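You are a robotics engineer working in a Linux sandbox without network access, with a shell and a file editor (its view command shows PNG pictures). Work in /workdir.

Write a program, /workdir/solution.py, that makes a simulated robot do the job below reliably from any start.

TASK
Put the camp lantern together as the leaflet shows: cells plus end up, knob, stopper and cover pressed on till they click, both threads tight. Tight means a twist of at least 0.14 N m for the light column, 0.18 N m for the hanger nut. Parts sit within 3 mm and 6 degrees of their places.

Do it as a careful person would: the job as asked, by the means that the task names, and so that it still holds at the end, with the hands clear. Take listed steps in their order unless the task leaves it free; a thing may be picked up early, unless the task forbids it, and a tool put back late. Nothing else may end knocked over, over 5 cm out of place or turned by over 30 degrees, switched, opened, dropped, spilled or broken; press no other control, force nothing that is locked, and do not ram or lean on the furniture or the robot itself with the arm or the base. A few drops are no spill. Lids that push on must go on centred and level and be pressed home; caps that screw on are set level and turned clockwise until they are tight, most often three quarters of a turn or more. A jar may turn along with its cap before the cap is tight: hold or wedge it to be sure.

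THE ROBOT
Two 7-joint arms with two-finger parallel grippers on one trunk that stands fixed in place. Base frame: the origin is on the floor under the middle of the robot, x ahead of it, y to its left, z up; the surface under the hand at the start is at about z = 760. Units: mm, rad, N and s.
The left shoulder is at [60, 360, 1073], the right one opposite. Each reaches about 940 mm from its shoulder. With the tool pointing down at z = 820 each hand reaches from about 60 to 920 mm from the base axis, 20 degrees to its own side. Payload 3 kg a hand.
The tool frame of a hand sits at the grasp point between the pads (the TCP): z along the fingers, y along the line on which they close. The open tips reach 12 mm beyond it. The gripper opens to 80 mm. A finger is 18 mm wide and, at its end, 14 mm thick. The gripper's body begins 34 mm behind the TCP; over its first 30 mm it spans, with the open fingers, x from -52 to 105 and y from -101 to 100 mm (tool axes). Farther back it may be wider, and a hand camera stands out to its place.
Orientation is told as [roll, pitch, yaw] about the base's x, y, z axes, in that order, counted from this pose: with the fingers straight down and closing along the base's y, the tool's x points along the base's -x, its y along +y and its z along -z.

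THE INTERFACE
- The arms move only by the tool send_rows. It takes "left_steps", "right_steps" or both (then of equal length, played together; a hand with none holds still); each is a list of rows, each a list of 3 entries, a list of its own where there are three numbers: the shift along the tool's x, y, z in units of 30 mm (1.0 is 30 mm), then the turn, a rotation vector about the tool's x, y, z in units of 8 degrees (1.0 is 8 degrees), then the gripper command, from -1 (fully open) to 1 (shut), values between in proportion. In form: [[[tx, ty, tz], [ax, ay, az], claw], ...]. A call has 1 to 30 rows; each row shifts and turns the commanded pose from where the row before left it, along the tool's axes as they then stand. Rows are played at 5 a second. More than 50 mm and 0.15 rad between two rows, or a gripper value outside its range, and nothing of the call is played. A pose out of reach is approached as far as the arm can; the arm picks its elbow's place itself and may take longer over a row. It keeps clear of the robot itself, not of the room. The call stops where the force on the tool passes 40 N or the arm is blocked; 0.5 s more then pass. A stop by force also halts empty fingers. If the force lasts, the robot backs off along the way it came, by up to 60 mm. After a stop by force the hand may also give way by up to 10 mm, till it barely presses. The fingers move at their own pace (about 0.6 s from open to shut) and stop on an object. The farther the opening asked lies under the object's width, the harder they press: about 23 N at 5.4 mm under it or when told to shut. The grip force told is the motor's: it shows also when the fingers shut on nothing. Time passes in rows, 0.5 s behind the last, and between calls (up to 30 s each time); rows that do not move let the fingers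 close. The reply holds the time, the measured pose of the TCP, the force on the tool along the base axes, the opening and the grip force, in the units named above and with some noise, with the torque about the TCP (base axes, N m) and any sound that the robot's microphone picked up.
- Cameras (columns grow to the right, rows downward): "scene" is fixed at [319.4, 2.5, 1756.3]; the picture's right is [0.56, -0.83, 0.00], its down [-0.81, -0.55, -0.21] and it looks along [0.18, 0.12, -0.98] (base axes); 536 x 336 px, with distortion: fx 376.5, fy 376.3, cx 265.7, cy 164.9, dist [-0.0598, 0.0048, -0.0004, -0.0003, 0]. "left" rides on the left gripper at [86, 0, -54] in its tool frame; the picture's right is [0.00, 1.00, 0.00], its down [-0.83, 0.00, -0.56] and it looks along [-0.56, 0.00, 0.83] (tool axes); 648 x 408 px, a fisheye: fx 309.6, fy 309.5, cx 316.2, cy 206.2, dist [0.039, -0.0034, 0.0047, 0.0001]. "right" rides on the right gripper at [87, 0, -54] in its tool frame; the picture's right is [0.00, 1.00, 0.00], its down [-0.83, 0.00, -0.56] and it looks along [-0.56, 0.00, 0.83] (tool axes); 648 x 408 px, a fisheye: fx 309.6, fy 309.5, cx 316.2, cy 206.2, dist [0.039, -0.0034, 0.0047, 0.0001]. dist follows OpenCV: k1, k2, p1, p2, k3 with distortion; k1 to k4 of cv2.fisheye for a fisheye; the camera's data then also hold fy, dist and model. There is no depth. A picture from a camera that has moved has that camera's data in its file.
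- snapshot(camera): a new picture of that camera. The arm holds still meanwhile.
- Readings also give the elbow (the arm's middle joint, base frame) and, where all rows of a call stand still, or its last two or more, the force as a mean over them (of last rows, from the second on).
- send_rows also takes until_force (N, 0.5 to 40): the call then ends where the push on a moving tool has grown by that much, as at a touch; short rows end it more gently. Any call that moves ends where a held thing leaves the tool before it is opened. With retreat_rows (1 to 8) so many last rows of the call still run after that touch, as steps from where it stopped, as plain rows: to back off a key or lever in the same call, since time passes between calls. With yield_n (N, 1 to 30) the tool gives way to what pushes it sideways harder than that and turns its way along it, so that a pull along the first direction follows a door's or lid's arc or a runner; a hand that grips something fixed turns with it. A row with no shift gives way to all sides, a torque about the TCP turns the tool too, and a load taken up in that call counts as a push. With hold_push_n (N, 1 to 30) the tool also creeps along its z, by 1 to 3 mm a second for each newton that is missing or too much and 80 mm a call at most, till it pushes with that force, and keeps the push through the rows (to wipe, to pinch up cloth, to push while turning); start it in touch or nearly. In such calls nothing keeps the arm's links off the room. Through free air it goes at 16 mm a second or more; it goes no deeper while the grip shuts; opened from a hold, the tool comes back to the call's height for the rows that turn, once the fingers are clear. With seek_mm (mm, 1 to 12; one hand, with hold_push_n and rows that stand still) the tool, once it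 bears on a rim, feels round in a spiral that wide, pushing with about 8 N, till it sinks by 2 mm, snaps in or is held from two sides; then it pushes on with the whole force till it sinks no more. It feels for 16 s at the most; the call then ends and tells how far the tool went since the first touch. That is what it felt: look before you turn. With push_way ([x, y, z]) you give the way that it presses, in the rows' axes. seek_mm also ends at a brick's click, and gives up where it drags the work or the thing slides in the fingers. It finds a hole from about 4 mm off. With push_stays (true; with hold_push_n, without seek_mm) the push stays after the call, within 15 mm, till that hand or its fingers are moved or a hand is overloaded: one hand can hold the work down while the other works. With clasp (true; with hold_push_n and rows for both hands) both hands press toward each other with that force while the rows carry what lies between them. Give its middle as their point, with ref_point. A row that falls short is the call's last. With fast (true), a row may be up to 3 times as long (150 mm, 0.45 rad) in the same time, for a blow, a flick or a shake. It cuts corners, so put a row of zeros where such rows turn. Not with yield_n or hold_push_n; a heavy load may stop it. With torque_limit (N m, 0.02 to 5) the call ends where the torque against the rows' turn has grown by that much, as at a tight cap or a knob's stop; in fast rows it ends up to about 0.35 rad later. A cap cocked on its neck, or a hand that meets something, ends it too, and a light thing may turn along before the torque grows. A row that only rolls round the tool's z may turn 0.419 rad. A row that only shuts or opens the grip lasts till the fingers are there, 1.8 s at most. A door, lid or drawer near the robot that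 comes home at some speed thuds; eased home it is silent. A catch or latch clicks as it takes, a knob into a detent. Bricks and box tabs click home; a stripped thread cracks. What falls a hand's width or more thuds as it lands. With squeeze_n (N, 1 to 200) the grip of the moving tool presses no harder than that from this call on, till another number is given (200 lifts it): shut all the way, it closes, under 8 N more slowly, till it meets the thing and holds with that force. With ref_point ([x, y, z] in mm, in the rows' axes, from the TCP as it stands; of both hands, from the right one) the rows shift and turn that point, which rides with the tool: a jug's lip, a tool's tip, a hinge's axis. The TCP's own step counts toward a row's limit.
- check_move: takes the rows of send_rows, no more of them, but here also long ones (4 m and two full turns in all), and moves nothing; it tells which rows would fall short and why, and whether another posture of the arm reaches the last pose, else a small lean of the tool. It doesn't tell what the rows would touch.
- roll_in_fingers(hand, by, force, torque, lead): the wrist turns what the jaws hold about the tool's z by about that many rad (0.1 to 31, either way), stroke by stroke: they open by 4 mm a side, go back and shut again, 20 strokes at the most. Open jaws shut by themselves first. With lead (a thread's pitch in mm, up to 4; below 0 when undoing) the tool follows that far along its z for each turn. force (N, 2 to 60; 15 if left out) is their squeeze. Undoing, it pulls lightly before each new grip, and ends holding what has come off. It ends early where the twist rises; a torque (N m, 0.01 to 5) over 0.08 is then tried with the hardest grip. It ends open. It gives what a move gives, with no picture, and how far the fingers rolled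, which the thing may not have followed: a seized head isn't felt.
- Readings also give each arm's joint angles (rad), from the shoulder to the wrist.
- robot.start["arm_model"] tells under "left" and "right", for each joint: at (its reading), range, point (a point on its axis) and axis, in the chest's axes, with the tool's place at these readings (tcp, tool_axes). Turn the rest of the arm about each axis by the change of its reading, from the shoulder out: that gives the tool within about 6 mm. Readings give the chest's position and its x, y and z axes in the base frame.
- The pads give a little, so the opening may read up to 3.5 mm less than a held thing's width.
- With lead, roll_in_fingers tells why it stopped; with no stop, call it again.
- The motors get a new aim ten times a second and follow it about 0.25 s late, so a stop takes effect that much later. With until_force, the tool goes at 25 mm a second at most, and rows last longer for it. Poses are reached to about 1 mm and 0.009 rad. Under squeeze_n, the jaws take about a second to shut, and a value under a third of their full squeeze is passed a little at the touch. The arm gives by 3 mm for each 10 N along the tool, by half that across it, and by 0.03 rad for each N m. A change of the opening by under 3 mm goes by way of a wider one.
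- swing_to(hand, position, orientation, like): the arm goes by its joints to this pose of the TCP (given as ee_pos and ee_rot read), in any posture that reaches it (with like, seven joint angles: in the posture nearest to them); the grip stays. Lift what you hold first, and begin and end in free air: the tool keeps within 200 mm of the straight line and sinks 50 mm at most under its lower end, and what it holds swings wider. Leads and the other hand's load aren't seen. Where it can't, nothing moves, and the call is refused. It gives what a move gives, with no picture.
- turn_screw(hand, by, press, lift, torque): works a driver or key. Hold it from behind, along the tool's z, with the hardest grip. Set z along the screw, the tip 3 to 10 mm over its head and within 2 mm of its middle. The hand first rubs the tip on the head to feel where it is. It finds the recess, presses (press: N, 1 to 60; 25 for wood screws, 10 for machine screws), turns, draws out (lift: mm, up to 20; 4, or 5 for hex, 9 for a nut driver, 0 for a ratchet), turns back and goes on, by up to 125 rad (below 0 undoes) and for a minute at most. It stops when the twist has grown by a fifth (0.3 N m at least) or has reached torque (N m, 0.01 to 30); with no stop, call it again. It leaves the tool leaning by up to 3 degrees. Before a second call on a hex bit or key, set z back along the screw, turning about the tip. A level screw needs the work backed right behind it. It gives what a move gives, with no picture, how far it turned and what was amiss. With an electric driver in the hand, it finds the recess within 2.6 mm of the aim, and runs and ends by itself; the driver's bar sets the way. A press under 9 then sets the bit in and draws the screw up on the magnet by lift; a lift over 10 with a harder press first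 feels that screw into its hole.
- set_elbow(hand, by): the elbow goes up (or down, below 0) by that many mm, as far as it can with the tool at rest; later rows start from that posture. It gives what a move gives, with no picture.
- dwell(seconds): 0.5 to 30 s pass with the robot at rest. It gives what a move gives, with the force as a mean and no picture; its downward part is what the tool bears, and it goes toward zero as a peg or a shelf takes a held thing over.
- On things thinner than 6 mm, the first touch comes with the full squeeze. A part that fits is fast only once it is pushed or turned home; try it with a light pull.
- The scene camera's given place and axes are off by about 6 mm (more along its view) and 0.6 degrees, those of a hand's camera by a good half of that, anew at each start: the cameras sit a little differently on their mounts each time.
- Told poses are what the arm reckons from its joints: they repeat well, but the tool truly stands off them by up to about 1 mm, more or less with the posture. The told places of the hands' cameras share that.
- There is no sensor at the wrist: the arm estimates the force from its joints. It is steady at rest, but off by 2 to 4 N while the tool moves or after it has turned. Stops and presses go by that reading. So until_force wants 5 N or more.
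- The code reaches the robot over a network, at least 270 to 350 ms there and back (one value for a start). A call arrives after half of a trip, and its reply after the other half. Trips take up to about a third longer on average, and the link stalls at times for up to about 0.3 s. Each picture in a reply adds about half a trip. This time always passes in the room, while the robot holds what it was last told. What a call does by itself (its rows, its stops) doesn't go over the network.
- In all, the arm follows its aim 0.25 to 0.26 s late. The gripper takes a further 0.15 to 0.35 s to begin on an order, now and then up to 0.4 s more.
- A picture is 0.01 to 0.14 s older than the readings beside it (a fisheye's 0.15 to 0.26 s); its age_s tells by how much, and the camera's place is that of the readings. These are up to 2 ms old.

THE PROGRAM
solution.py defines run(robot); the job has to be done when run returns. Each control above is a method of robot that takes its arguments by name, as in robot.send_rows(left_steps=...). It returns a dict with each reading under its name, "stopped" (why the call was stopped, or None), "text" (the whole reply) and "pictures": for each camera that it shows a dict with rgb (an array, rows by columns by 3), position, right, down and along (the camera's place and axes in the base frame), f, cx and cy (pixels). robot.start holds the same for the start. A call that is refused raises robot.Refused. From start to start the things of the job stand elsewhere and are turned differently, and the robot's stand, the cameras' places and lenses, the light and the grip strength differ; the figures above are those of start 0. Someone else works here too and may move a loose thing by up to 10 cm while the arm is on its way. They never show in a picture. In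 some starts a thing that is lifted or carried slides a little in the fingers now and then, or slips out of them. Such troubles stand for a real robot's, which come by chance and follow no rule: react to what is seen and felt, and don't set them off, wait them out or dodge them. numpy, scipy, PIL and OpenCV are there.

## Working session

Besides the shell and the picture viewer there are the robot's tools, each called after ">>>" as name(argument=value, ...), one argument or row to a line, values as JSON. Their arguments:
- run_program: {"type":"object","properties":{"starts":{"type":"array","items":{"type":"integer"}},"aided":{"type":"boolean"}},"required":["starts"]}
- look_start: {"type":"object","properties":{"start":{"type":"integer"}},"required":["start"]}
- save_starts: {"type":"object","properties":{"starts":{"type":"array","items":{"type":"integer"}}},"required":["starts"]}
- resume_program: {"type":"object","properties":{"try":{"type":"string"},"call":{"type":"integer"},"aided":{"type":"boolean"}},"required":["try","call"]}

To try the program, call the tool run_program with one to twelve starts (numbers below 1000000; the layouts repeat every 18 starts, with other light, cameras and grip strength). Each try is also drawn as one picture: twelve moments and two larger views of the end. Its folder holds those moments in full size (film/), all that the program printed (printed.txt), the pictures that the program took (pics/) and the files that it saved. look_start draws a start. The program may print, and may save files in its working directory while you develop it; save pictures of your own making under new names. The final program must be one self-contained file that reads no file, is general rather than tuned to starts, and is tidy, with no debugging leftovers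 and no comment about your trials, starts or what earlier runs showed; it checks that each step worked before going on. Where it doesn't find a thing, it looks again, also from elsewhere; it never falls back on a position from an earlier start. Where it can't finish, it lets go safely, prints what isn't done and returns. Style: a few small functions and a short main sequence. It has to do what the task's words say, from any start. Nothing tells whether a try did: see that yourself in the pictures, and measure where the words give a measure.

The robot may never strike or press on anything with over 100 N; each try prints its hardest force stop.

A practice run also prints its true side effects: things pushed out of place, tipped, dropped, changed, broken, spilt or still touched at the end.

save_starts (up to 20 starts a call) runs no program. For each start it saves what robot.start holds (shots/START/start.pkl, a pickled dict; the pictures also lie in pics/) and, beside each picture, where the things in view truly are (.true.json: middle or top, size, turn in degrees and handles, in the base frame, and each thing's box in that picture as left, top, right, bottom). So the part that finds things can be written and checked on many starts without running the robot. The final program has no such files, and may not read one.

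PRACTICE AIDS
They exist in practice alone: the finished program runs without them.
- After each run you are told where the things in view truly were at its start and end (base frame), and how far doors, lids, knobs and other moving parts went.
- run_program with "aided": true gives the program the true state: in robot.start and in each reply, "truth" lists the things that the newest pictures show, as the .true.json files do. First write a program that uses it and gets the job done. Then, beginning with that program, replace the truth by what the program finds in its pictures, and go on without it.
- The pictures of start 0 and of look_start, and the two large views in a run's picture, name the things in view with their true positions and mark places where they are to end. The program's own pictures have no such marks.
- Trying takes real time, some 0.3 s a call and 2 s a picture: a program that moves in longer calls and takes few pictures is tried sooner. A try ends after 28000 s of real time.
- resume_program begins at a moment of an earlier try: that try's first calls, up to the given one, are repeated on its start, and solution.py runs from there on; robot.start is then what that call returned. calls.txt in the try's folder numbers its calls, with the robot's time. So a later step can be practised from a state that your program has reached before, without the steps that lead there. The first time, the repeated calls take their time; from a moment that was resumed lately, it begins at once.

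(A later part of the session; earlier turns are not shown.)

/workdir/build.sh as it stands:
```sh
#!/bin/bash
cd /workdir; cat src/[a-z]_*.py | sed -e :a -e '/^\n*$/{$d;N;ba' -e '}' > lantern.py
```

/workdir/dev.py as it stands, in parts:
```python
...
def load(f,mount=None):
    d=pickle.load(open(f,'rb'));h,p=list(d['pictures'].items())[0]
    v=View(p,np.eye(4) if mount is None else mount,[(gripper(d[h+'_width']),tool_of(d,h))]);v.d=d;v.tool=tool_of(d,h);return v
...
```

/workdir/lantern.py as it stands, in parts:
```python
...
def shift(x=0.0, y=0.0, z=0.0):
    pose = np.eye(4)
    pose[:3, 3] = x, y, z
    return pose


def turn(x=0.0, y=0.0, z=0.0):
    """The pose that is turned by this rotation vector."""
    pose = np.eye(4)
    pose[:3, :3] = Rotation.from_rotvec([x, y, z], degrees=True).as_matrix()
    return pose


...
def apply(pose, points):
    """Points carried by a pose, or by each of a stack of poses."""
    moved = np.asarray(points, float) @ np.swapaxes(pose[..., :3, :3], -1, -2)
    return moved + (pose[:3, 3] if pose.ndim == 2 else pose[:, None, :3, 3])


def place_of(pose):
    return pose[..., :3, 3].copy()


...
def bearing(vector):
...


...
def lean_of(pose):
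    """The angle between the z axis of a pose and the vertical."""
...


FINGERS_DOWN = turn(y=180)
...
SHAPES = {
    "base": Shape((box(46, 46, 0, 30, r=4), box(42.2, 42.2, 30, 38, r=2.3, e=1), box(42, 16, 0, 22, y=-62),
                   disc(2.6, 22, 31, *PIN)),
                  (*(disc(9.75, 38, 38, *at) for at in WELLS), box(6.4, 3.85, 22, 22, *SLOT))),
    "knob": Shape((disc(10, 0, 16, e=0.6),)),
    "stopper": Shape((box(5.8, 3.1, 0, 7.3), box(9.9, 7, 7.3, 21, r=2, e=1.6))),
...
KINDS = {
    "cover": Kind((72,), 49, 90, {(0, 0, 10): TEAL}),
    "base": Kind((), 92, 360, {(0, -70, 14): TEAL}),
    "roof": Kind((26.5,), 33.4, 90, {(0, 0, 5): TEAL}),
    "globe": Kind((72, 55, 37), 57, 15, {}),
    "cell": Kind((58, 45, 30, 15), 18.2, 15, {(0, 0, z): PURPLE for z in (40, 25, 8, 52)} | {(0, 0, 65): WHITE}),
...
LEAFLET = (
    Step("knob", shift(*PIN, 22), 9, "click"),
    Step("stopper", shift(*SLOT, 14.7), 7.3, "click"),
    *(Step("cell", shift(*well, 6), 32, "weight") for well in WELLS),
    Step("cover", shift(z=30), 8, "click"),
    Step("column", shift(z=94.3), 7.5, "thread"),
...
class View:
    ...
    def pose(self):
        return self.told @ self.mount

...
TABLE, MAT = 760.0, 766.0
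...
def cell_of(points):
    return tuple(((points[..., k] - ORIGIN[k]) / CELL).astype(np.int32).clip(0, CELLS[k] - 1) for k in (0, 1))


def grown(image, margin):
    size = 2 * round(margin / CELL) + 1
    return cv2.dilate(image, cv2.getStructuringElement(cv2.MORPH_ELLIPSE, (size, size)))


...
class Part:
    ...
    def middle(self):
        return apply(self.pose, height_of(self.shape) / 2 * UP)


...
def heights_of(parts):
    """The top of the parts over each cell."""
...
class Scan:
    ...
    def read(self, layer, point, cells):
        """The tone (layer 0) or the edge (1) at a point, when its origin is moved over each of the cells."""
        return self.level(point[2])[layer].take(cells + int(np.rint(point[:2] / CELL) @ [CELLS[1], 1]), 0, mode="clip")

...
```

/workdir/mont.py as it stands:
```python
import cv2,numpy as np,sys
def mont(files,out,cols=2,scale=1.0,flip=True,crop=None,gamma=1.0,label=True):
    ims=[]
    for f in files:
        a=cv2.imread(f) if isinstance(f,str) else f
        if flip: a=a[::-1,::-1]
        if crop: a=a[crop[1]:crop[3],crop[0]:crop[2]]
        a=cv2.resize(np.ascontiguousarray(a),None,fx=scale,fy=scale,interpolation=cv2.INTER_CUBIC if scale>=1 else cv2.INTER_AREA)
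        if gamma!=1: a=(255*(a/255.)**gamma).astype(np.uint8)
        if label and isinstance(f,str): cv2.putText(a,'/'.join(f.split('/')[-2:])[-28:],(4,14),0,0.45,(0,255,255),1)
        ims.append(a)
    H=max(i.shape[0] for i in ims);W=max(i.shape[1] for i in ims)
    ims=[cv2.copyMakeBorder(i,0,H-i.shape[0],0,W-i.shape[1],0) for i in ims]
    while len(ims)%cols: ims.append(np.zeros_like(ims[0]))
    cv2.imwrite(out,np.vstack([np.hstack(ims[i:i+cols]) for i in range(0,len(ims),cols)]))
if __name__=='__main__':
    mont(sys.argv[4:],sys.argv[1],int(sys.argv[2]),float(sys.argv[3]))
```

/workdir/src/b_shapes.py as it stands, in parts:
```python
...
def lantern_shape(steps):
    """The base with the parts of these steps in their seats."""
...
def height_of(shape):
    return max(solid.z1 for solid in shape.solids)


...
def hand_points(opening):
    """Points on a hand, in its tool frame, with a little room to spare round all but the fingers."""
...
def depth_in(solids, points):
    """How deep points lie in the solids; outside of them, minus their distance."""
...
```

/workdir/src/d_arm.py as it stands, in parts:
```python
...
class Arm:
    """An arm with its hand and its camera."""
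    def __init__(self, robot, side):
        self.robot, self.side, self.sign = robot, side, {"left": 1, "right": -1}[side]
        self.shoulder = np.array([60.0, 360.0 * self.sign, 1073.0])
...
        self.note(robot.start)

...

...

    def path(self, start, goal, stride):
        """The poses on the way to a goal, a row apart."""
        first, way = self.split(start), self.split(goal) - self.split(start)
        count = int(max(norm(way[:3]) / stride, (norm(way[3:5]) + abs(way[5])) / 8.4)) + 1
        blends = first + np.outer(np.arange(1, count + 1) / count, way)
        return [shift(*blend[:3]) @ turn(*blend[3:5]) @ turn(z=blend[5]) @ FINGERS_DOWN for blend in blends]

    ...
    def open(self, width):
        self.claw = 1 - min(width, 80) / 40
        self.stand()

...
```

```bash
cd /workdir && cat > src/f_plan.py <<'E'
# ---------------------------------------------------------------- choosing grasps

# The arm, the tool's pose in the part's frame, the pose that the part is to get, and how awkward it all is.
Plan = namedtuple("Plan", "arm grip goal cost")
MOST_LEAN = 50


class Relief:
    """The height of everything on the bench."""

    def __init__(self, ground, parts):
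        heights = np.maximum(ground, heights_of(parts))
        self.grown = {margin: grown(heights, margin) for margin in (2, 7, 18)}

    def rise(self, poses, points, margin):
        """How far points, carried by each of the poses, would have to rise to clear all within a margin."""
        points = apply(poses, points)
        return (self.grown[margin][cell_of(points)] - points[..., 2]).max(-1)

    def crowding(self, poses, opening):
        """How tight a place each of these poses is for the hand: infinite where it does not fit."""
        cost = np.where(lean_of(poses @ FINGERS_DOWN) < MOST_LEAN, 0.0, np.inf)
        for margin, room, weight in ((2, 0.4, 1e9), (7, 5, 0.2), (18, 10, 0.05)):
            open_ = cost < 1e3
            cost[open_] += weight * (self.rise(poses[open_], hand_points(opening), margin) + room).clip(0, 12)
        return np.where(cost < 1e3, cost, np.inf)


def opening_for(name):
    return KINDS[name].width + (8 if name in ("knob", "stopper") else 11)


@lru_cache(maxsize=None)
def grips_of(name, upright):
    """Poses of the tool at which it can hold a part, in the part's frame, and how awkward each is."""
    kind, options = KINDS[name], []
    tilts = (0, 10, 20, 30, 40, 48) if upright else (30, 40, 48, 60, 75, 90, 105, 120, 135, 150, 180)
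    for (rank, height), tilt, side in product(enumerate(kind.grips[:1 if upright else None]), tilts, (1, -1)):
        for back in (0, 3.5, 7)[:3 if tilt else 1] if upright else (0, 5, 8, 11, 14):
            grip = shift(z=height) @ turn(y=side * tilt) @ FINGERS_DOWN @ shift(z=-back)
            points = apply(grip, hand_points(opening_for(name)))
            if (side > 0 or tilt % 180) and depth_in(SHAPES[name].solids + SHAPES[name].bulk, points).max() < -1.5:
                spins = range(0, 360, 90 if name == "stopper" else 15)
                options += [(turn(z=spin) @ grip, (tilt / 20) ** 1.5 * upright + back / 7 + rank / 4) for spin in spins]
                if upright:
                    break
    return tuple(map(np.array, zip(*options)))


def reach_cost(arm, *poses):
    strain = np.max([arm.strain(pose) for pose in poses], 0)
    return np.where(strain < 0.93, 4 * strain ** 3, np.inf)


def hover_pose(name, tool, lift):
    """From where the hand's camera sees both a held part and its place: a wide part is held aside."""
    return shift(z=lift) @ tool @ shift(x=-70 * (name in ("cover", "roof")))


def choose_plan(arms, relief, part, goals, lift, most_tilt, held=None):
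    """The least awkward way to take a part and bring it to one of the goals, coming from so high above."""
    grips, costs = grips_of(part.name, lean_of(part.pose) < 30)
    costs = np.where(lean_of(grips @ FINGERS_DOWN) < most_tilt + 1, costs, np.inf)
    opening, tools = opening_for(part.name), part.pose @ grips
    tools = tools[usable := np.isfinite(costs) & (abs(tools[:, 2, 1]) < 0.3)]
    costs = costs[usable] + relief.crowding(tools, opening)
    options = [(cost, arm, grip) for arm in arms for grip, cost in
               zip(grips[usable], costs + reach_cost(arm, tools, shift(z=70) @ tools) + arm.dislike(tools))]
    best = Plan(None, None, None, np.inf)
    for cost, arm, grip in sorted(options, key=lambda option: option[0]):
        if cost >= best.cost - 0.5:
            break
        tools = goals @ grip
        total = cost + reach_cost(arm, tools, hover_pose(part.name, tools, lift)) + arm.dislike(tools)
        total[total < best.cost] += relief.crowding(tools[total < best.cost], opening)
        if total.min() < best.cost:
            best = Plan(arm, grip, goals[total.argmin()], total.min())
    return best


def seat_poses(lantern, step):
    return np.array([lantern.pose @ step.seat @ turn(z=spin) for spin in range(0, 360, KINDS[step.name].period)])


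def plan_step(arms, ground, lantern, loose, step):
    """The best plan for a step, and the part to take for it."""
    lift, plans = height_of(lantern.shape) + 15 - step.seat[2, 3], []
    for part in loose:
        if part.name == step.name:
            relief = Relief(ground, [lantern] + [other for other in loose if other is not part])
            most_tilt = 0 if step.hold == "thread" else MOST_LEAN
            plans.append((choose_plan(arms, relief, part, seat_poses(lantern, step), lift, most_tilt), part))
    return min(plans, key=lambda entry: entry[0].cost)
E
python3 - <<'E'
s=open('/workdir/src/d_arm.py').read()
s=s.replace('''    def path(self''','''    def dislike(self, poses):
        """The cost of coming near poses that have failed."""
        return sum(5.0 * (norm((poses - failed)[..., :3, :] * [60, 60, 60, 1], axis=(-2, -1)) < 30) for failed in self.failed)

    def path(self''').replace("self.mount, self.claw = np.eye(4), -1.0","self.mount, self.claw, self.failed = np.eye(4), -1.0, []")
open('/workdir/src/d_arm.py','w').write(s)
E
./build.sh; cat >> dev.py <<'E'
class FakeRobot:
    start=pickle.load(open('/workdir/shots/0/start.pkl','rb'))
def found(s):
    parts,ground,mat=pickle.load(open(f'found/{s}.pkl','rb'))
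    for p in parts:
        p.shape=SHAPES[p.name]
        if lean_of(p.pose)<4 or p.name in('knob','nut','stopper') and lean_of(p.pose)<20:
            p.pose=shift(*p.middle[:2],MAT if mat[cell_of(p.middle)] else TABLE)@turn(z=bearing(p.pose[:2,0]))
    return [p for p in parts if p.name=='base'][0],[p for p in parts if p.name!='base'],ground,mat
E
cat > t2.py <<'E'
from dev import *
import time
arms=[Arm(FakeRobot,s) for s in('left','right')]
for s in map(int,sys.argv[1:]):
    lantern,loose,ground,mat=found(s);t0=time.time();o=[]
    for k,step in enumerate(LEAFLET):
        lantern.shape=lantern_shape(LEAFLET[:k])
        plan,part=plan_step(arms,ground,lantern,loose,step);loose.remove(part)
        if plan.arm is None: o.append(step.name.upper()+'!')
        else:
            t=lean_of(plan.grip@FINGERS_DOWN)
            if t>1 or plan.cost>6: o.append(f'{step.name}:{plan.arm.side[0]}{t:.0f}({plan.cost:.0f})')
    print(s-18,place_of(lantern.pose)[:2].round(),round(bearing(lantern.pose[:2,0])),' '.join(o),'%.0fs'%(time.time()-t0),flush=True)
E
export OMP_NUM_THREADS=1 OPENBLAS_NUM_THREADS=1; (python3 t2.py 18 19 20 21 22 23 24 25 26 > o1.txt 2>&1 & python3 t2.py 27 28 29 30 31 32 33 34 35 > o2.txt 2>&1; wait); cat o1.txt o2.txt
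```

```text
0 [528.  55.] 82 KNOB! STOPPER! 1s
1 [677.  52.] 117 knob:l10(1) rod:l10(2) rod:r20(3) 1s
2 [758. -30.] 88 knob:r20(4) STOPPER! cell:r10(1) cell:l20(2) cell:l20(3) cell:l10(3) cover:l20(2) globe:r20(2) rod:r10(3) rod:r10(1) rod:r20(4) rod:r20(3) roof:r10(2) 1s
3 [599. 111.] 8 knob:l10(1) CELL! rod:l10(1) 1s
4 [679. 102.] 85 knob:l10(2) rod:l10(1) rod:r10(1) rod:l10(2) rod:r20(3) 1s
5 [782. -53.] 159 KNOB! STOPPER! cell:l20(2) cell:l30(5) cell:l40(7) cell:l10(4) cover:l20(3) globe:r20(2) rod:r10(1) rod:r20(6) rod:r20(4) rod:r40(9) roof:r10(2) NUT! 1s
6 [666. 107.] 73 knob:r30(6) STOPPER! rod:r10(1) rod:l10(1) 1s
7 [603. 108.] -172 knob:l10(1) rod:l10(1) rod:r10(1) 1s
8 [572.  32.] 6 knob:l10(1) STOPPER! 1s
9 [707. -16.] -37 knob:r10(1) STOPPER! cell:l10(1) cell:l10(1) globe:r10(2) rod:r20(2) rod:r10(2) 1s
10 [708.  -3.] -91 knob:l10(1) stopper:r0(6) cell:l10(1) cell:l10(1) globe:r10(2) rod:r10(2) rod:r20(2) 1s
11 [751.  66.] -66 knob:l10(1) cell:l10(1) cell:l10(1) globe:l10(2) rod:l20(4) rod:l20(6) rod:r10(4) rod:r20(2) roof:r20(3) 1s
12 [825. -43.] -5 STOPPER! cell:l40(5) cell:l30(4) cell:r40(6) cell:r40(8) cover:r20(3) COLUMN! globe:r30(3) rod:r40(8) rod:r30(8) rod:r20(2) ROD! roof:r20(3) NUT! 1s
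13 [657.  30.] -99 knob:l10(2) rod:r10(1) 1s
14 [616.  -4.] 79 knob:r10(4) STOPPER! 1s
15 [617.  22.] 76 knob:r10(4) CELL! rod:r10(1) 1s
16 [652.   0.] -90 knob:r10(1) STOPPER! rod:r10(1) 1s
17 [678.  68.] -67 knob:l10(1) STOPPER! rod:l10(2) rod:r20(2) rod:r10(1) 1s
```

```bash
cd /workdir && wc -l src/*.py && cat src/a_head.py src/b_shapes.py
```

```text
   79 src/a_head.py
  189 src/b_shapes.py
  147 src/c_view.py
   86 src/d_arm.py
  195 src/e_scan.py
   93 src/f_plan.py
  789 total
"""Put the camp lantern together as its leaflet shows.

The hand cameras find each part and fit a solid model to its edges. Grasps are chosen so
that the hand clears everything around, every part is measured again in the fingers above
its place, and every step is checked by feel and by sight before the next one begins.
Lengths are in mm, angles in degrees, poses are 4 x 4 matrices in the robot's base frame.
"""
from collections import namedtuple
from functools import lru_cache
from itertools import product

import cv2
import numpy as np
from numpy.linalg import inv, norm
from scipy import ndimage
from scipy.spatial.transform import Rotation


class Trouble(Exception):
    """A step did not work out."""


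# ---------------------------------------------------------------- poses

UP = np.array([0.0, 0.0, 1.0])


def shift(x=0.0, y=0.0, z=0.0):
    pose = np.eye(4)
    pose[:3, 3] = x, y, z
    return pose


def turn(x=0.0, y=0.0, z=0.0):
    """The pose that is turned by this rotation vector."""
    pose = np.eye(4)
    pose[:3, :3] = Rotation.from_rotvec([x, y, z], degrees=True).as_matrix()
    return pose


def nudge(step):
    """The pose for a step of three shifts and three turns."""
    return shift(*step[:3]) @ turn(*step[3:])


def step_of(pose):
    return np.r_[pose[:3, 3], Rotation.from_matrix(pose[:3, :3]).as_rotvec(degrees=True)]


def apply(pose, points):
    """Points carried by a pose, or by each of a stack of poses."""
    moved = np.asarray(points, float) @ np.swapaxes(pose[..., :3, :3], -1, -2)
    return moved + (pose[:3, 3] if pose.ndim == 2 else pose[:, None, :3, 3])


def place_of(pose):
    return pose[..., :3, 3].copy()


def unit(vectors):
    return vectors / (norm(vectors, axis=-1, keepdims=True) + 1e-9)


def bearing(vector):
    return np.degrees(np.arctan2(vector[..., 1], vector[..., 0]))


def wrap(angle, period=360.0):
    return (angle + period / 2) % period - period / 2


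def lean_of(pose):
    """The angle between the z axis of a pose and the vertical."""
    return np.degrees(np.arccos(np.clip(pose[..., 2, 2], -1, 1)))


FINGERS_DOWN = turn(y=180)


# ---------------------------------------------------------------- shapes

# An upright prism: middle x, y, half sides a, b, corner radius r, from z0 to z1, edges rounded by e.
Solid = namedtuple("Solid", "x y a b r z0 z1 e")
# Solids; rims: further outlines in their top faces, such as holes; bulk: room taken by what has no fixed outline.
Shape = namedtuple("Shape", "solids rims bulk", defaults=[(), ()])
CORNERS = ((1, 1), (-1, 1), (-1, -1), (1, -1))


def disc(r, z0, z1=None, x=0.0, y=0.0, e=0.0):
    return Solid(x, y, r, r, r, z0, z0 if z1 is None else z1, e)


def box(a, b, z0, z1=None, x=0.0, y=0.0, r=0.2, e=0.0):
    return Solid(x, y, a, b, r, z0, z0 if z1 is None else z1, e)


WELLS = [(21.0 * i, 21.0 * j) for i, j in CORNERS]
ROD_HOLES = [(33.0 * i, 33.0 * j) for i, j in CORNERS]
PIN, SLOT = (-22.0, -63.0), (22.0, -63.0)

SHAPES = {
    "base": Shape((box(46, 46, 0, 30, r=4), box(42.2, 42.2, 30, 38, r=2.3, e=1), box(42, 16, 0, 22, y=-62),
                   disc(2.6, 22, 31, *PIN)),
                  (*(disc(9.75, 38, 38, *at) for at in WELLS), box(6.4, 3.85, 22, 22, *SLOT))),
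    "knob": Shape((disc(10, 0, 16, e=0.6),)),
    "stopper": Shape((box(5.8, 3.1, 0, 7.3), box(9.9, 7, 7.3, 21, r=2, e=1.6))),
    "cell": Shape((disc(9.1, 0, 65, e=1),), (disc(7.2, 65),)),
    "cover": Shape((box(46, 46, 0, 58, r=4.5, e=0.7), disc(24.5, 58, 71.8, e=1)),
                   (disc(9, 71.8), *(disc(5.2, 58, 58, *at) for at in ROD_HOLES))),
    "column": Shape((disc(8, 0, 7.5), disc(13.3, 7.5, 22, e=1.5), disc(10, 22, 66), disc(3.8, 66, 93.5))),
    "globe": Shape((disc(28.5, 0, 74),), (disc(25.2, 74),)),
    "rod": Shape((disc(5, 0, 85, e=0.5),)),
    "roof": Shape((box(46, 46, 0, 12.7, r=4.3, e=0.3), disc(16.7, 12.7, 25, e=0.3)), (disc(4.4, 25),)),
    "nut": Shape((disc(14, 0, 15, e=0.9),), (), (disc(11, 15, 34),)),
}

BEIGE, TEAL, PURPLE, RED, ORANGE = (165, 145, 115), (48, 98, 90), (105, 55, 125), (200, 78, 62), (230, 129, 56)
WHITE, CREAM, GREY, STEEL, DARK = (230, 220, 205), (172, 154, 112), (168, 158, 145), (120, 104, 75), (63, 58, 50)
# Heights at which a part can be held (the best first), its width there, the angle after which it looks the same,
# and some points in it with the colours that show there.
Kind = namedtuple("Kind", "grips width period spots")
KINDS = {
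    "cover": Kind((72,), 49, 90, {(0, 0, 10): TEAL}),
    "base": Kind((), 92, 360, {(0, -70, 14): TEAL}),
    "roof": Kind((26.5,), 33.4, 90, {(0, 0, 5): TEAL}),
    "globe": Kind((72, 55, 37), 57, 15, {}),
    "cell": Kind((58, 45, 30, 15), 18.2, 15, {(0, 0, z): PURPLE for z in (40, 25, 8, 52)} | {(0, 0, 65): WHITE}),
    "stopper": Kind((21, 14), 19.8, 180, {(0, 0, 14): RED}),
    "knob": Kind((19, 10), 20, 15, {(0, 0, 8): ORANGE}),
    "column": Kind((63, 50, 35), 20, 15, {(0, 0, 45): CREAM, (0, 0, 85): GREY}),
    "nut": Kind((18.5, 9), 28, 15, {(0, 0, 6): DARK, (0, 0, 31): GREY}),
    "rod": Kind((79, 62, 42), 10, 15, {(0, 0, 50): STEEL, (0, 0, 85): WHITE}),
}

# Where a part sits in the lantern, how far above that it meets its guide, and what holds it.
Step = namedtuple("Step", "name seat guide hold")
LEAFLET = (
    Step("knob", shift(*PIN, 22), 9, "click"),
    Step("stopper", shift(*SLOT, 14.7), 7.3, "click"),
    *(Step("cell", shift(*well, 6), 32, "weight") for well in WELLS),
    Step("cover", shift(z=30), 8, "click"),
    Step("column", shift(z=94.3), 7.5, "thread"),
    Step("globe", shift(z=88), 14, "weight"),
    *(Step("rod", shift(*hole, 76), 12, "weight") for hole in ROD_HOLES),
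    Step("roof", shift(z=154), 34, "weight"),
    Step("nut", shift(z=179), 9, "thread"),
)


def lantern_shape(steps):
    """The base with the parts of these steps in their seats."""
    fields = [list(field) for field in SHAPES["base"]]
    for step in steps:
        x, y, z = place_of(step.seat)
        for field, solids in zip(fields, SHAPES[step.name]):
            field += [s._replace(x=s.x + x, y=s.y + y, z0=s.z0 + z, z1=s.z1 + z) for s in solids]
    return Shape(*map(tuple, fields))


def height_of(shape):
    return max(solid.z1 for solid in shape.solids)


def gripper(opening):
    """The fingers and the body of a hand, in its tool frame."""
    half = opening / 2
    fingers = [solid for side in (-1, 1) for solid in (
        box(9.2, 7.5, -7, 12, y=side * (half + 7.5)),
        box(10, 6.5, -15, -7, y=side * (half + 14)),
        box(11, 8.5, -34, -15, y=side * (half + 18)))]
    return (*fingers, box(21, 103, -112, -34))


CAMERAS_AND_WRIST = (box(12, 16, -86, -45, x=-43), box(21, 13, -88, -49, x=92), box(30, 6, -104, -72, x=50),
                     disc(48, -260, -104))


@lru_cache(maxsize=None)
def outline(solid, gap):
    """Points about a gap apart round the cross-section of a solid, and their outward normals."""
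    core = np.array(CORNERS + CORNERS[:1]) * [solid.a - solid.r, solid.b - solid.r]
    points, angles = [], []
    for k in range(4):
        count = round(solid.r * np.pi / 2 / min(gap, 0.3 * solid.r + 0.6))
        angles += [90 * (k + (i + 0.5) / count) for i in range(count)]
        points += [core[k]] * count
        count = int(np.ceil(norm(core[k + 1] - core[k]) / gap))
        angles += [90 * (k + 1)] * count
        points += [core[k] + (core[k + 1] - core[k]) * (i + 0.5) / count for i in range(count)]
    normals = np.c_[np.cos(np.radians(angles)), np.sin(np.radians(angles)), np.zeros(len(angles))]
    return np.c_[np.array(points) + [solid.x, solid.y], normals[:, 2]] + solid.r * normals, normals


def hull(solid):
    """Points round the bottom and the top of a solid."""
    return np.vstack([outline(solid, 9.0)[0] + z * UP for z in (solid.z0, solid.z1)])


@lru_cache(maxsize=None)
def hand_points(opening):
    """Points on a hand, in its tool frame, with a little room to spare round all but the fingers."""
    *fingers, body = gripper(opening)
    bulky = [s._replace(a=s.a + 2, b=s.b + 2, z1=s.z1 + 3) for s in (body, *CAMERAS_AND_WRIST)]
    points = []
    for s in fingers + bulky:
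        points += [outline(s, 10.0)[0] + z * UP for z in np.arange(s.z1, max(s.z0, s.z1 - 80), -25)]
        points += [outline(s._replace(a=s.a - inset, b=s.b - inset, r=max(s.r - inset, 0.2)), 10.0)[0] + s.z1 * UP
                   for inset in range(9, int(min(s.a, s.b)), 9)]
    return np.vstack(points)


FACETS = np.r_[[[np.cos(a), np.sin(a), 0] for a in np.arange(12) * np.pi / 12], [UP]]


def screened(solids, eye, points, grow=0.0):
    """Which points lie behind one of the solids, as seen from the eye."""
    along = (points - eye) @ FACETS.T
    along[np.abs(along) < 1e-9] = 1e-9
    hidden = np.zeros(len(points), bool)
    for s in solids:
        half = np.abs(FACETS[:, :2]) @ [s.a - s.r, s.b - s.r] + s.r + grow
        half[-1] = (s.z1 - s.z0) / 2 + grow
        middle = FACETS @ ([s.x, s.y, (s.z0 + s.z1) / 2] - eye)
        near, far = (middle - half) / along, (middle + half) / along
        enter, leave = np.minimum(near, far).max(1), np.maximum(near, far).min(1)
        hidden |= (enter < leave) & (enter < 1) & (leave > 0)
    return hidden


def edges(shape, eye, gap=2.0):
    """Points on those edges of a shape that face the eye, and the way each edge runs."""
    points, ways = [], []
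    for solid in shape.solids + shape.rims:
        ring, normals = outline(solid, gap)
        for z, side in {solid.z0: -1, solid.z1: 1}.items():
            sight = eye - ring - z * UP
            out, over = (sight * normals).sum(1), side * sight[:, 2]
            slant = np.where(out * over < 0, np.arctan2(abs(out), abs(over)), np.pi / 4)[:, None]
            inset = (1 - np.cos(slant)) * normals + (1 - np.sin(slant)) * side * UP
            facing = (out > 0) | (over > 0)
            points.append((ring + z * UP - solid.e * inset)[facing])
            ways.append(np.cross(UP, normals)[facing])
        heights = np.arange(solid.z0 + gap / 2, solid.z1, gap)
        core = np.array(CORNERS) * [solid.a - solid.r, solid.b - solid.r] + [solid.x, solid.y]
        to_core = (core - eye[:2]) @ [1, 1j]
        for side in (-1, 1) if len(heights) and abs(to_core).min() > solid.r * 1.2 else ():
            graze = to_core * np.exp(1j * side * np.arcsin(solid.r / abs(to_core)))
            k = np.argmax(side * np.angle(graze * to_core.mean().conjugate()))
            touch = side * 1j * solid.r * graze[k] / abs(graze[k])
            points.append(np.r_[core[k] + [touch.real, touch.imag], 0] + heights[:, None] * UP)
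            ways.append(np.tile(UP, (len(heights), 1)))
    points, ways = np.vstack(points), np.vstack(ways)
    seen = ~screened(shape.solids, eye, points, -0.4 - max(solid.e for solid in shape.solids) / 2)
    return points[seen], ways[seen]


def depth_in(solids, points):
    """How deep points lie in the solids; outside of them, minus their distance."""
    depth = np.full(points.shape[:-1], -np.inf)
    for s in solids:
        dx, dy = np.abs(points[..., 0] - s.x) - s.a + s.r, np.abs(points[..., 1] - s.y) - s.b + s.r
        side = np.hypot(np.maximum(dx, 0), np.maximum(dy, 0)) + np.minimum(np.maximum(dx, dy), 0) - s.r
        top = np.maximum(s.z0 - points[..., 2], points[..., 2] - s.z1)
        outside = np.hypot(np.maximum(side, 0), np.maximum(top, 0)) + np.minimum(np.maximum(side, top), 0)
        depth = np.maximum(depth, -outside)
    return depth
```

```bash
cd /workdir && cat src/c_view.py src/d_arm.py
```

```text
# ---------------------------------------------------------------- pictures and model fitting

class View:
    """A hand camera's picture. `mount` corrects the told pose of the camera; `screens` are
    pairs of solids and their pose, the things in the hand's own way."""

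    def __init__(self, picture, mount, screens):
        self.rgb = picture["rgb"].astype(np.float32)
        axes = np.transpose([picture["right"], picture["down"], picture["along"]])
        self.told = shift(*picture["position"]) @ turn(*Rotation.from_matrix(axes).as_rotvec(degrees=True))
        self.focal, self.centre = np.array([picture["f"], picture["fy"]]), np.array([picture["cx"], picture["cy"]])
        self.lens = np.r_[picture["dist"][3::-1], 1.0]
        self.mount, self.screens = mount, screens

    @property
    def pose(self):
        return self.told @ self.mount

    def pixels(self, local):
        """Where points given in the camera's own frame show."""
        radius = np.hypot(local[..., 0], local[..., 1]) + 1e-9
        angle = np.arctan2(radius, local[..., 2])
        return local[..., :2] * (angle * np.polyval(self.lens, angle ** 2) / radius)[..., None] * self.focal + self.centre

    def project(self, points):
        return self.pixels(apply(inv(self.pose), points))

    def inside(self, pixels, border=4):
        within = (pixels > border) & (pixels < np.array(self.rgb.shape[1::-1]) - border)
        return within.all(-1) & (norm((pixels - self.centre) / self.focal, axis=-1) < 1.05)

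    def shows(self, points, screens=()):
        seen = self.inside(self.project(points))
        for solids, pose in (*self.screens, *screens):
            back = inv(pose)
            seen[seen] = ~screened(solids, apply(back, place_of(self.pose)), apply(back, points[seen]), 1.0)
        return seen


def sample(image, pixels):
    """An image's values at a 2-D array of pixel positions."""
    return cv2.remap(image, pixels.astype(np.float32), None, cv2.INTER_LINEAR, borderMode=cv2.BORDER_REPLICATE)


# Edge points of a model, their pixels, the normals there and the edge strength along these.
Marks = namedtuple("Marks", "view points pixels normals offsets strength")
Fit = namedtuple("Fit", "pose support count")


def mark_edges(view, shape, pose, reach, screens=()):
    """Read the picture across each visible edge of a shape, up to `reach` pixels to either side."""
    points, ways = edges(shape, apply(inv(pose), place_of(view.pose)))
    pixels = view.project(apply(pose, points))
    runs = view.project(apply(pose, points + 0.1 * ways)) - pixels
    seen = view.shows(apply(pose, points), screens) & (norm(runs, axis=1) > 0.02)
    points, pixels, runs = points[seen], pixels[seen], unit(runs[seen])
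    normals = runs[:, ::-1] * [1, -1]
    offsets = np.arange(-np.ceil(reach) - 1, np.ceil(reach) + 1.1, 0.5)
    if not seen.any():
        return Marks(view, points, pixels, normals, offsets[1:-1], np.zeros((0, len(offsets) - 2)))
    lines = pixels[:, None] + normals[:, None] * offsets[:, None]
    colours = sum(sample(view.rgb, lines + side * runs[:, None]) for side in (-1, 0, 1)) / 3
    slopes = ndimage.gaussian_filter1d(colours[:, 2:] - colours[:, :-2], 1.0, axis=1)
    return Marks(view, points, pixels, normals, offsets[1:-1], norm(slopes, axis=2))


def nearest_edges(marks, reach):
    """Offset and weight of the likeliest edge along each normal."""
    g = marks.strength
    peaks = (g[:, 1:-1] >= g[:, 2:]) & (g[:, 1:-1] > g[:, :-2])
    appeal = peaks * np.sqrt(g[:, 1:-1]) * np.exp(-0.5 * (marks.offsets[1:-1] / (0.7 * reach)) ** 2)
    rows, best = np.arange(len(g)), appeal.argmax(1) + 1
    before, top, after = g[rows, best - 1], g[rows, best], g[rows, best + 1]
    offset = marks.offsets[best] + np.clip(0.25 * (before - after) / np.minimum(before - 2 * top + after, -1e-6), -1, 1)
    return offset, peaks.any(1) * top ** 2 / (top ** 2 + 7.0 ** 2)


def drift(marks, pose, axes):
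    """How far each mark moves along its normal for a small step of the shape in these axes."""
    steps = [axes @ nudge(0.05 * step) @ inv(axes) @ pose for step in np.eye(7, 6)]
    moved = marks.view.project(np.array([apply(step, marks.points) for step in steps]))
    return ((moved[:6] - moved[6]) * marks.normals).sum(-1).T / 0.05


def salience(marks):
    """How much the edge at each offset stands out from those near it."""
    gain = marks.strength / (marks.strength + 12)
    return ndimage.maximum_filter1d(gain, 3, axis=1) - ndimage.uniform_filter1d(gain, 25, axis=1)


def evidence(shape, pose, views, screens=()):
    """How plainly the views show the shape at this pose: about 0 if it is not there, 0.2 or more if it is."""
    gains = [salience(mark_edges(view, shape, pose, 6, screens)) for view in views]
    gains = np.concatenate([gain[:, gain.shape[1] // 2] for gain in gains])
    return gains.sum() / (len(gains) + 20)


def search(shape, pose, views, axes, steps, screens=()):
    """Of the given small steps, take the one that lays the shape's edges best on those seen."""
    score = -1e-6 * norm(steps, axis=1)
    for view in views:
        moves = drift(mark_edges(view, shape, pose, 0, screens), pose, axes) @ steps.T
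        if len(moves):
            marks = mark_edges(view, shape, pose, np.abs(moves).max() + 6, screens)
            score += np.take_along_axis(salience(marks), np.rint(2 * (moves - marks.offsets[0])).astype(int), 1).sum(0)
    return axes @ nudge(steps[score.argmax()]) @ inv(axes) @ pose


def grid(*spans, pitch=1.0):
    """All steps within these spans of the six degrees of freedom."""
    return np.array(list(product(*(np.arange(-(s // pitch), s // pitch + 1) * pitch for s in spans))))


def refine(shape, pose, views, axes, spread, screens=(), expected=None):
    """Fit the pose to the edges nearby. `spread` tells, in `axes`, how far it may differ from the expected."""
    expected = pose if expected is None else expected
    stiffness = np.diag(1 / np.square(spread, dtype=float))
    for reach in (4, 3, 2, 2):
        marks = [mark_edges(view, shape, pose, reach, screens) for view in views]
        slope = np.vstack([drift(m, pose, axes) for m in marks])
        offset, weight = np.hstack([nearest_edges(m, reach) for m in marks])
        away, step = step_of(inv(axes) @ pose @ inv(expected) @ axes), np.zeros(6)
        for _ in range(5):
            trust = 0.5 * weight / (1 + ((offset - slope @ step) / (0.3 * reach)) ** 2)
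            step = np.linalg.solve(slope.T * trust @ slope + stiffness, slope.T * trust @ offset - stiffness @ away)
        pose = axes @ nudge(step) @ inv(axes) @ pose
    return Fit(pose, np.sum(weight * (np.abs(offset - slope @ step) < 1.2)) / max(len(weight), 1), len(weight))


def fit_mount(shape, pose, views):
    """Adjust the mount that these views of one thing share, along with the thing's pose."""
    mount, stiffness = views[0].mount, np.diag(1 / np.square([4, 4, 8, 0.5, 0.5, 0.5] + [1e3] * 6))
    alone = [search(shape, pose, [view], pose, grid(9, 9, 15, 0, 0, 3, pitch=1.5)) for view in views]
    alone = [refine(shape, own, [view], own, [5, 5, 5, 3, 3, 3]).pose for view, own in zip(views, alone)]
    for reach in (2, 4, 3, 2, 2):
        marks = [mark_edges(view, shape, own, reach) for view, own in zip(views, alone)]
        slope = np.vstack([np.c_[-drift(m, pose, m.view.pose), drift(m, pose, pose)] for m in marks])
        offset, weight = np.hstack([nearest_edges(m, reach) for m in marks])
        offset += np.hstack([((m.pixels - m.view.project(apply(pose, m.points))) * m.normals).sum(1) for m in marks])
        away, step = np.r_[step_of(mount), np.zeros(6)], np.zeros(12)
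        for slack in (30, 10, 3, 1, 0.5, 0.3, 0.3):
            trust = 0.2 * weight / (1 + ((offset - slope @ step) / (slack * reach)) ** 2)
            step = np.linalg.solve(slope.T * trust @ slope + stiffness, slope.T * trust @ offset - stiffness @ away)
        mount[:] = mount @ nudge(step[:6])
        pose = pose @ nudge(step[6:])
        alone = [pose] * len(views)
    return Fit(pose, np.sum(weight * (np.abs(offset - slope @ step) < 1.2)) / max(len(weight), 1), len(weight))
# ---------------------------------------------------------------- the arms

class Arm:
    """An arm with its hand and its camera."""

    def __init__(self, robot, side):
        self.robot, self.side, self.sign = robot, side, {"left": 1, "right": -1}[side]
        self.shoulder = np.array([60.0, 360.0 * self.sign, 1073.0])
        self.mount, self.claw, self.failed = np.eye(4), -1.0, []
        self.note(robot.start)

    def note(self, reply):
        def reading(name):
            return reply[f"{self.side}_{name}"]
        angles = Rotation.from_euler("xyz", reading("ee_rot")).as_rotvec(degrees=True)
        self.pose = shift(*reading("ee_pos")) @ turn(*angles) @ FINGERS_DOWN
        self.width, self.force = reading("width"), np.array(reading("ft_force"))
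        self.stopped, self.text = reply["stopped"], reply["text"]

    def easy_heading(self, place):
        """The heading of the tool at which the wrist is in the middle of its range."""
        return bearing(place - self.shoulder) - 45 * self.sign

    def roll(self, pose):
        """How far the wrist is turned from the middle of its range."""
        m = pose @ FINGERS_DOWN
        heading = np.degrees(np.arctan2(m[..., 1, 0] - m[..., 0, 1], m[..., 0, 0] + m[..., 1, 1]))
        return wrap(heading - self.easy_heading(place_of(pose)))

    def split(self, pose):
        """A pose as six numbers that can be blended: place, lean, and heading within the wrist's range."""
        lean = unit(np.cross(-UP, pose[:3, 2])) * lean_of(pose @ FINGERS_DOWN)
        return np.r_[place_of(pose), lean[:2], self.easy_heading(place_of(pose)) + self.roll(pose)]

    def strain(self, pose):
        """How near a pose is to the limits of arm and wrist: 0 is easy, 1 is out of reach."""
        x, y, z = (inv(pose) @ np.r_[self.shoulder, 1]).T[:3]
        stretch = np.hypot(np.hypot(x, y) - 88, z + 207)
        return np.maximum((stretch - 600) / 112, (abs(self.roll(pose)) - 90) / 60).clip(0)

    def dislike(self, poses):
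        """The cost of coming near poses that have failed."""
        return sum(5.0 * (norm((poses - failed)[..., :3, :] * [60, 60, 60, 1], axis=(-2, -1)) < 30) for failed in self.failed)

    def path(self, start, goal, stride):
        """The poses on the way to a goal, a row apart."""
        first, way = self.split(start), self.split(goal) - self.split(start)
        count = int(max(norm(way[:3]) / stride, (norm(way[3:5]) + abs(way[5])) / 8.4)) + 1
        blends = first + np.outer(np.arange(1, count + 1) / count, way)
        return [shift(*blend[:3]) @ turn(*blend[3:5]) @ turn(z=blend[5]) @ FINGERS_DOWN for blend in blends]

    def rows(self, goals, stride):
        poses = [self.pose]
        for goal in goals:
            poses += self.path(poses[-1], goal, stride)
        steps = [step_of(inv(here) @ there) for here, there in zip(poses, poses[1:])]
        return [[(step[:3] / 30).tolist(), (step[3:] / 8).tolist(), self.claw] for step in steps]

    def play(self, rows, **options):
        """Play rows, in as many calls as it takes. False if they were stopped."""
        for first in range(0, len(rows), 30):
            self.note(self.robot.send_rows(**{self.side + "_steps": rows[first:first + 30]}, **options))
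            if self.stopped or "out of reach" in self.text:
                return False
        return True

    def move(self, *goals, stride=48.0, **options):
        return self.play(self.rows(goals, stride), **options)

    def stand(self, count=1, **options):
        return self.play([[[0, 0, 0], [0, 0, 0], self.claw]] * count, **options)

    def open(self, width):
        self.claw = 1 - min(width, 80) / 40
        self.stand()

    def look(self):
        picture = self.robot.snapshot(camera=self.side)["pictures"][self.side]
        return View(picture, self.mount, [(gripper(self.width), self.pose)])


def sight(point, heading, pitch, distance):
    """The pose of the tool from which its camera looks at a point."""
    return shift(*point) @ turn(z=heading) @ turn(y=pitch) @ FINGERS_DOWN @ shift(0.56 * distance - 86, 0, 54 - 0.83 * distance)
```

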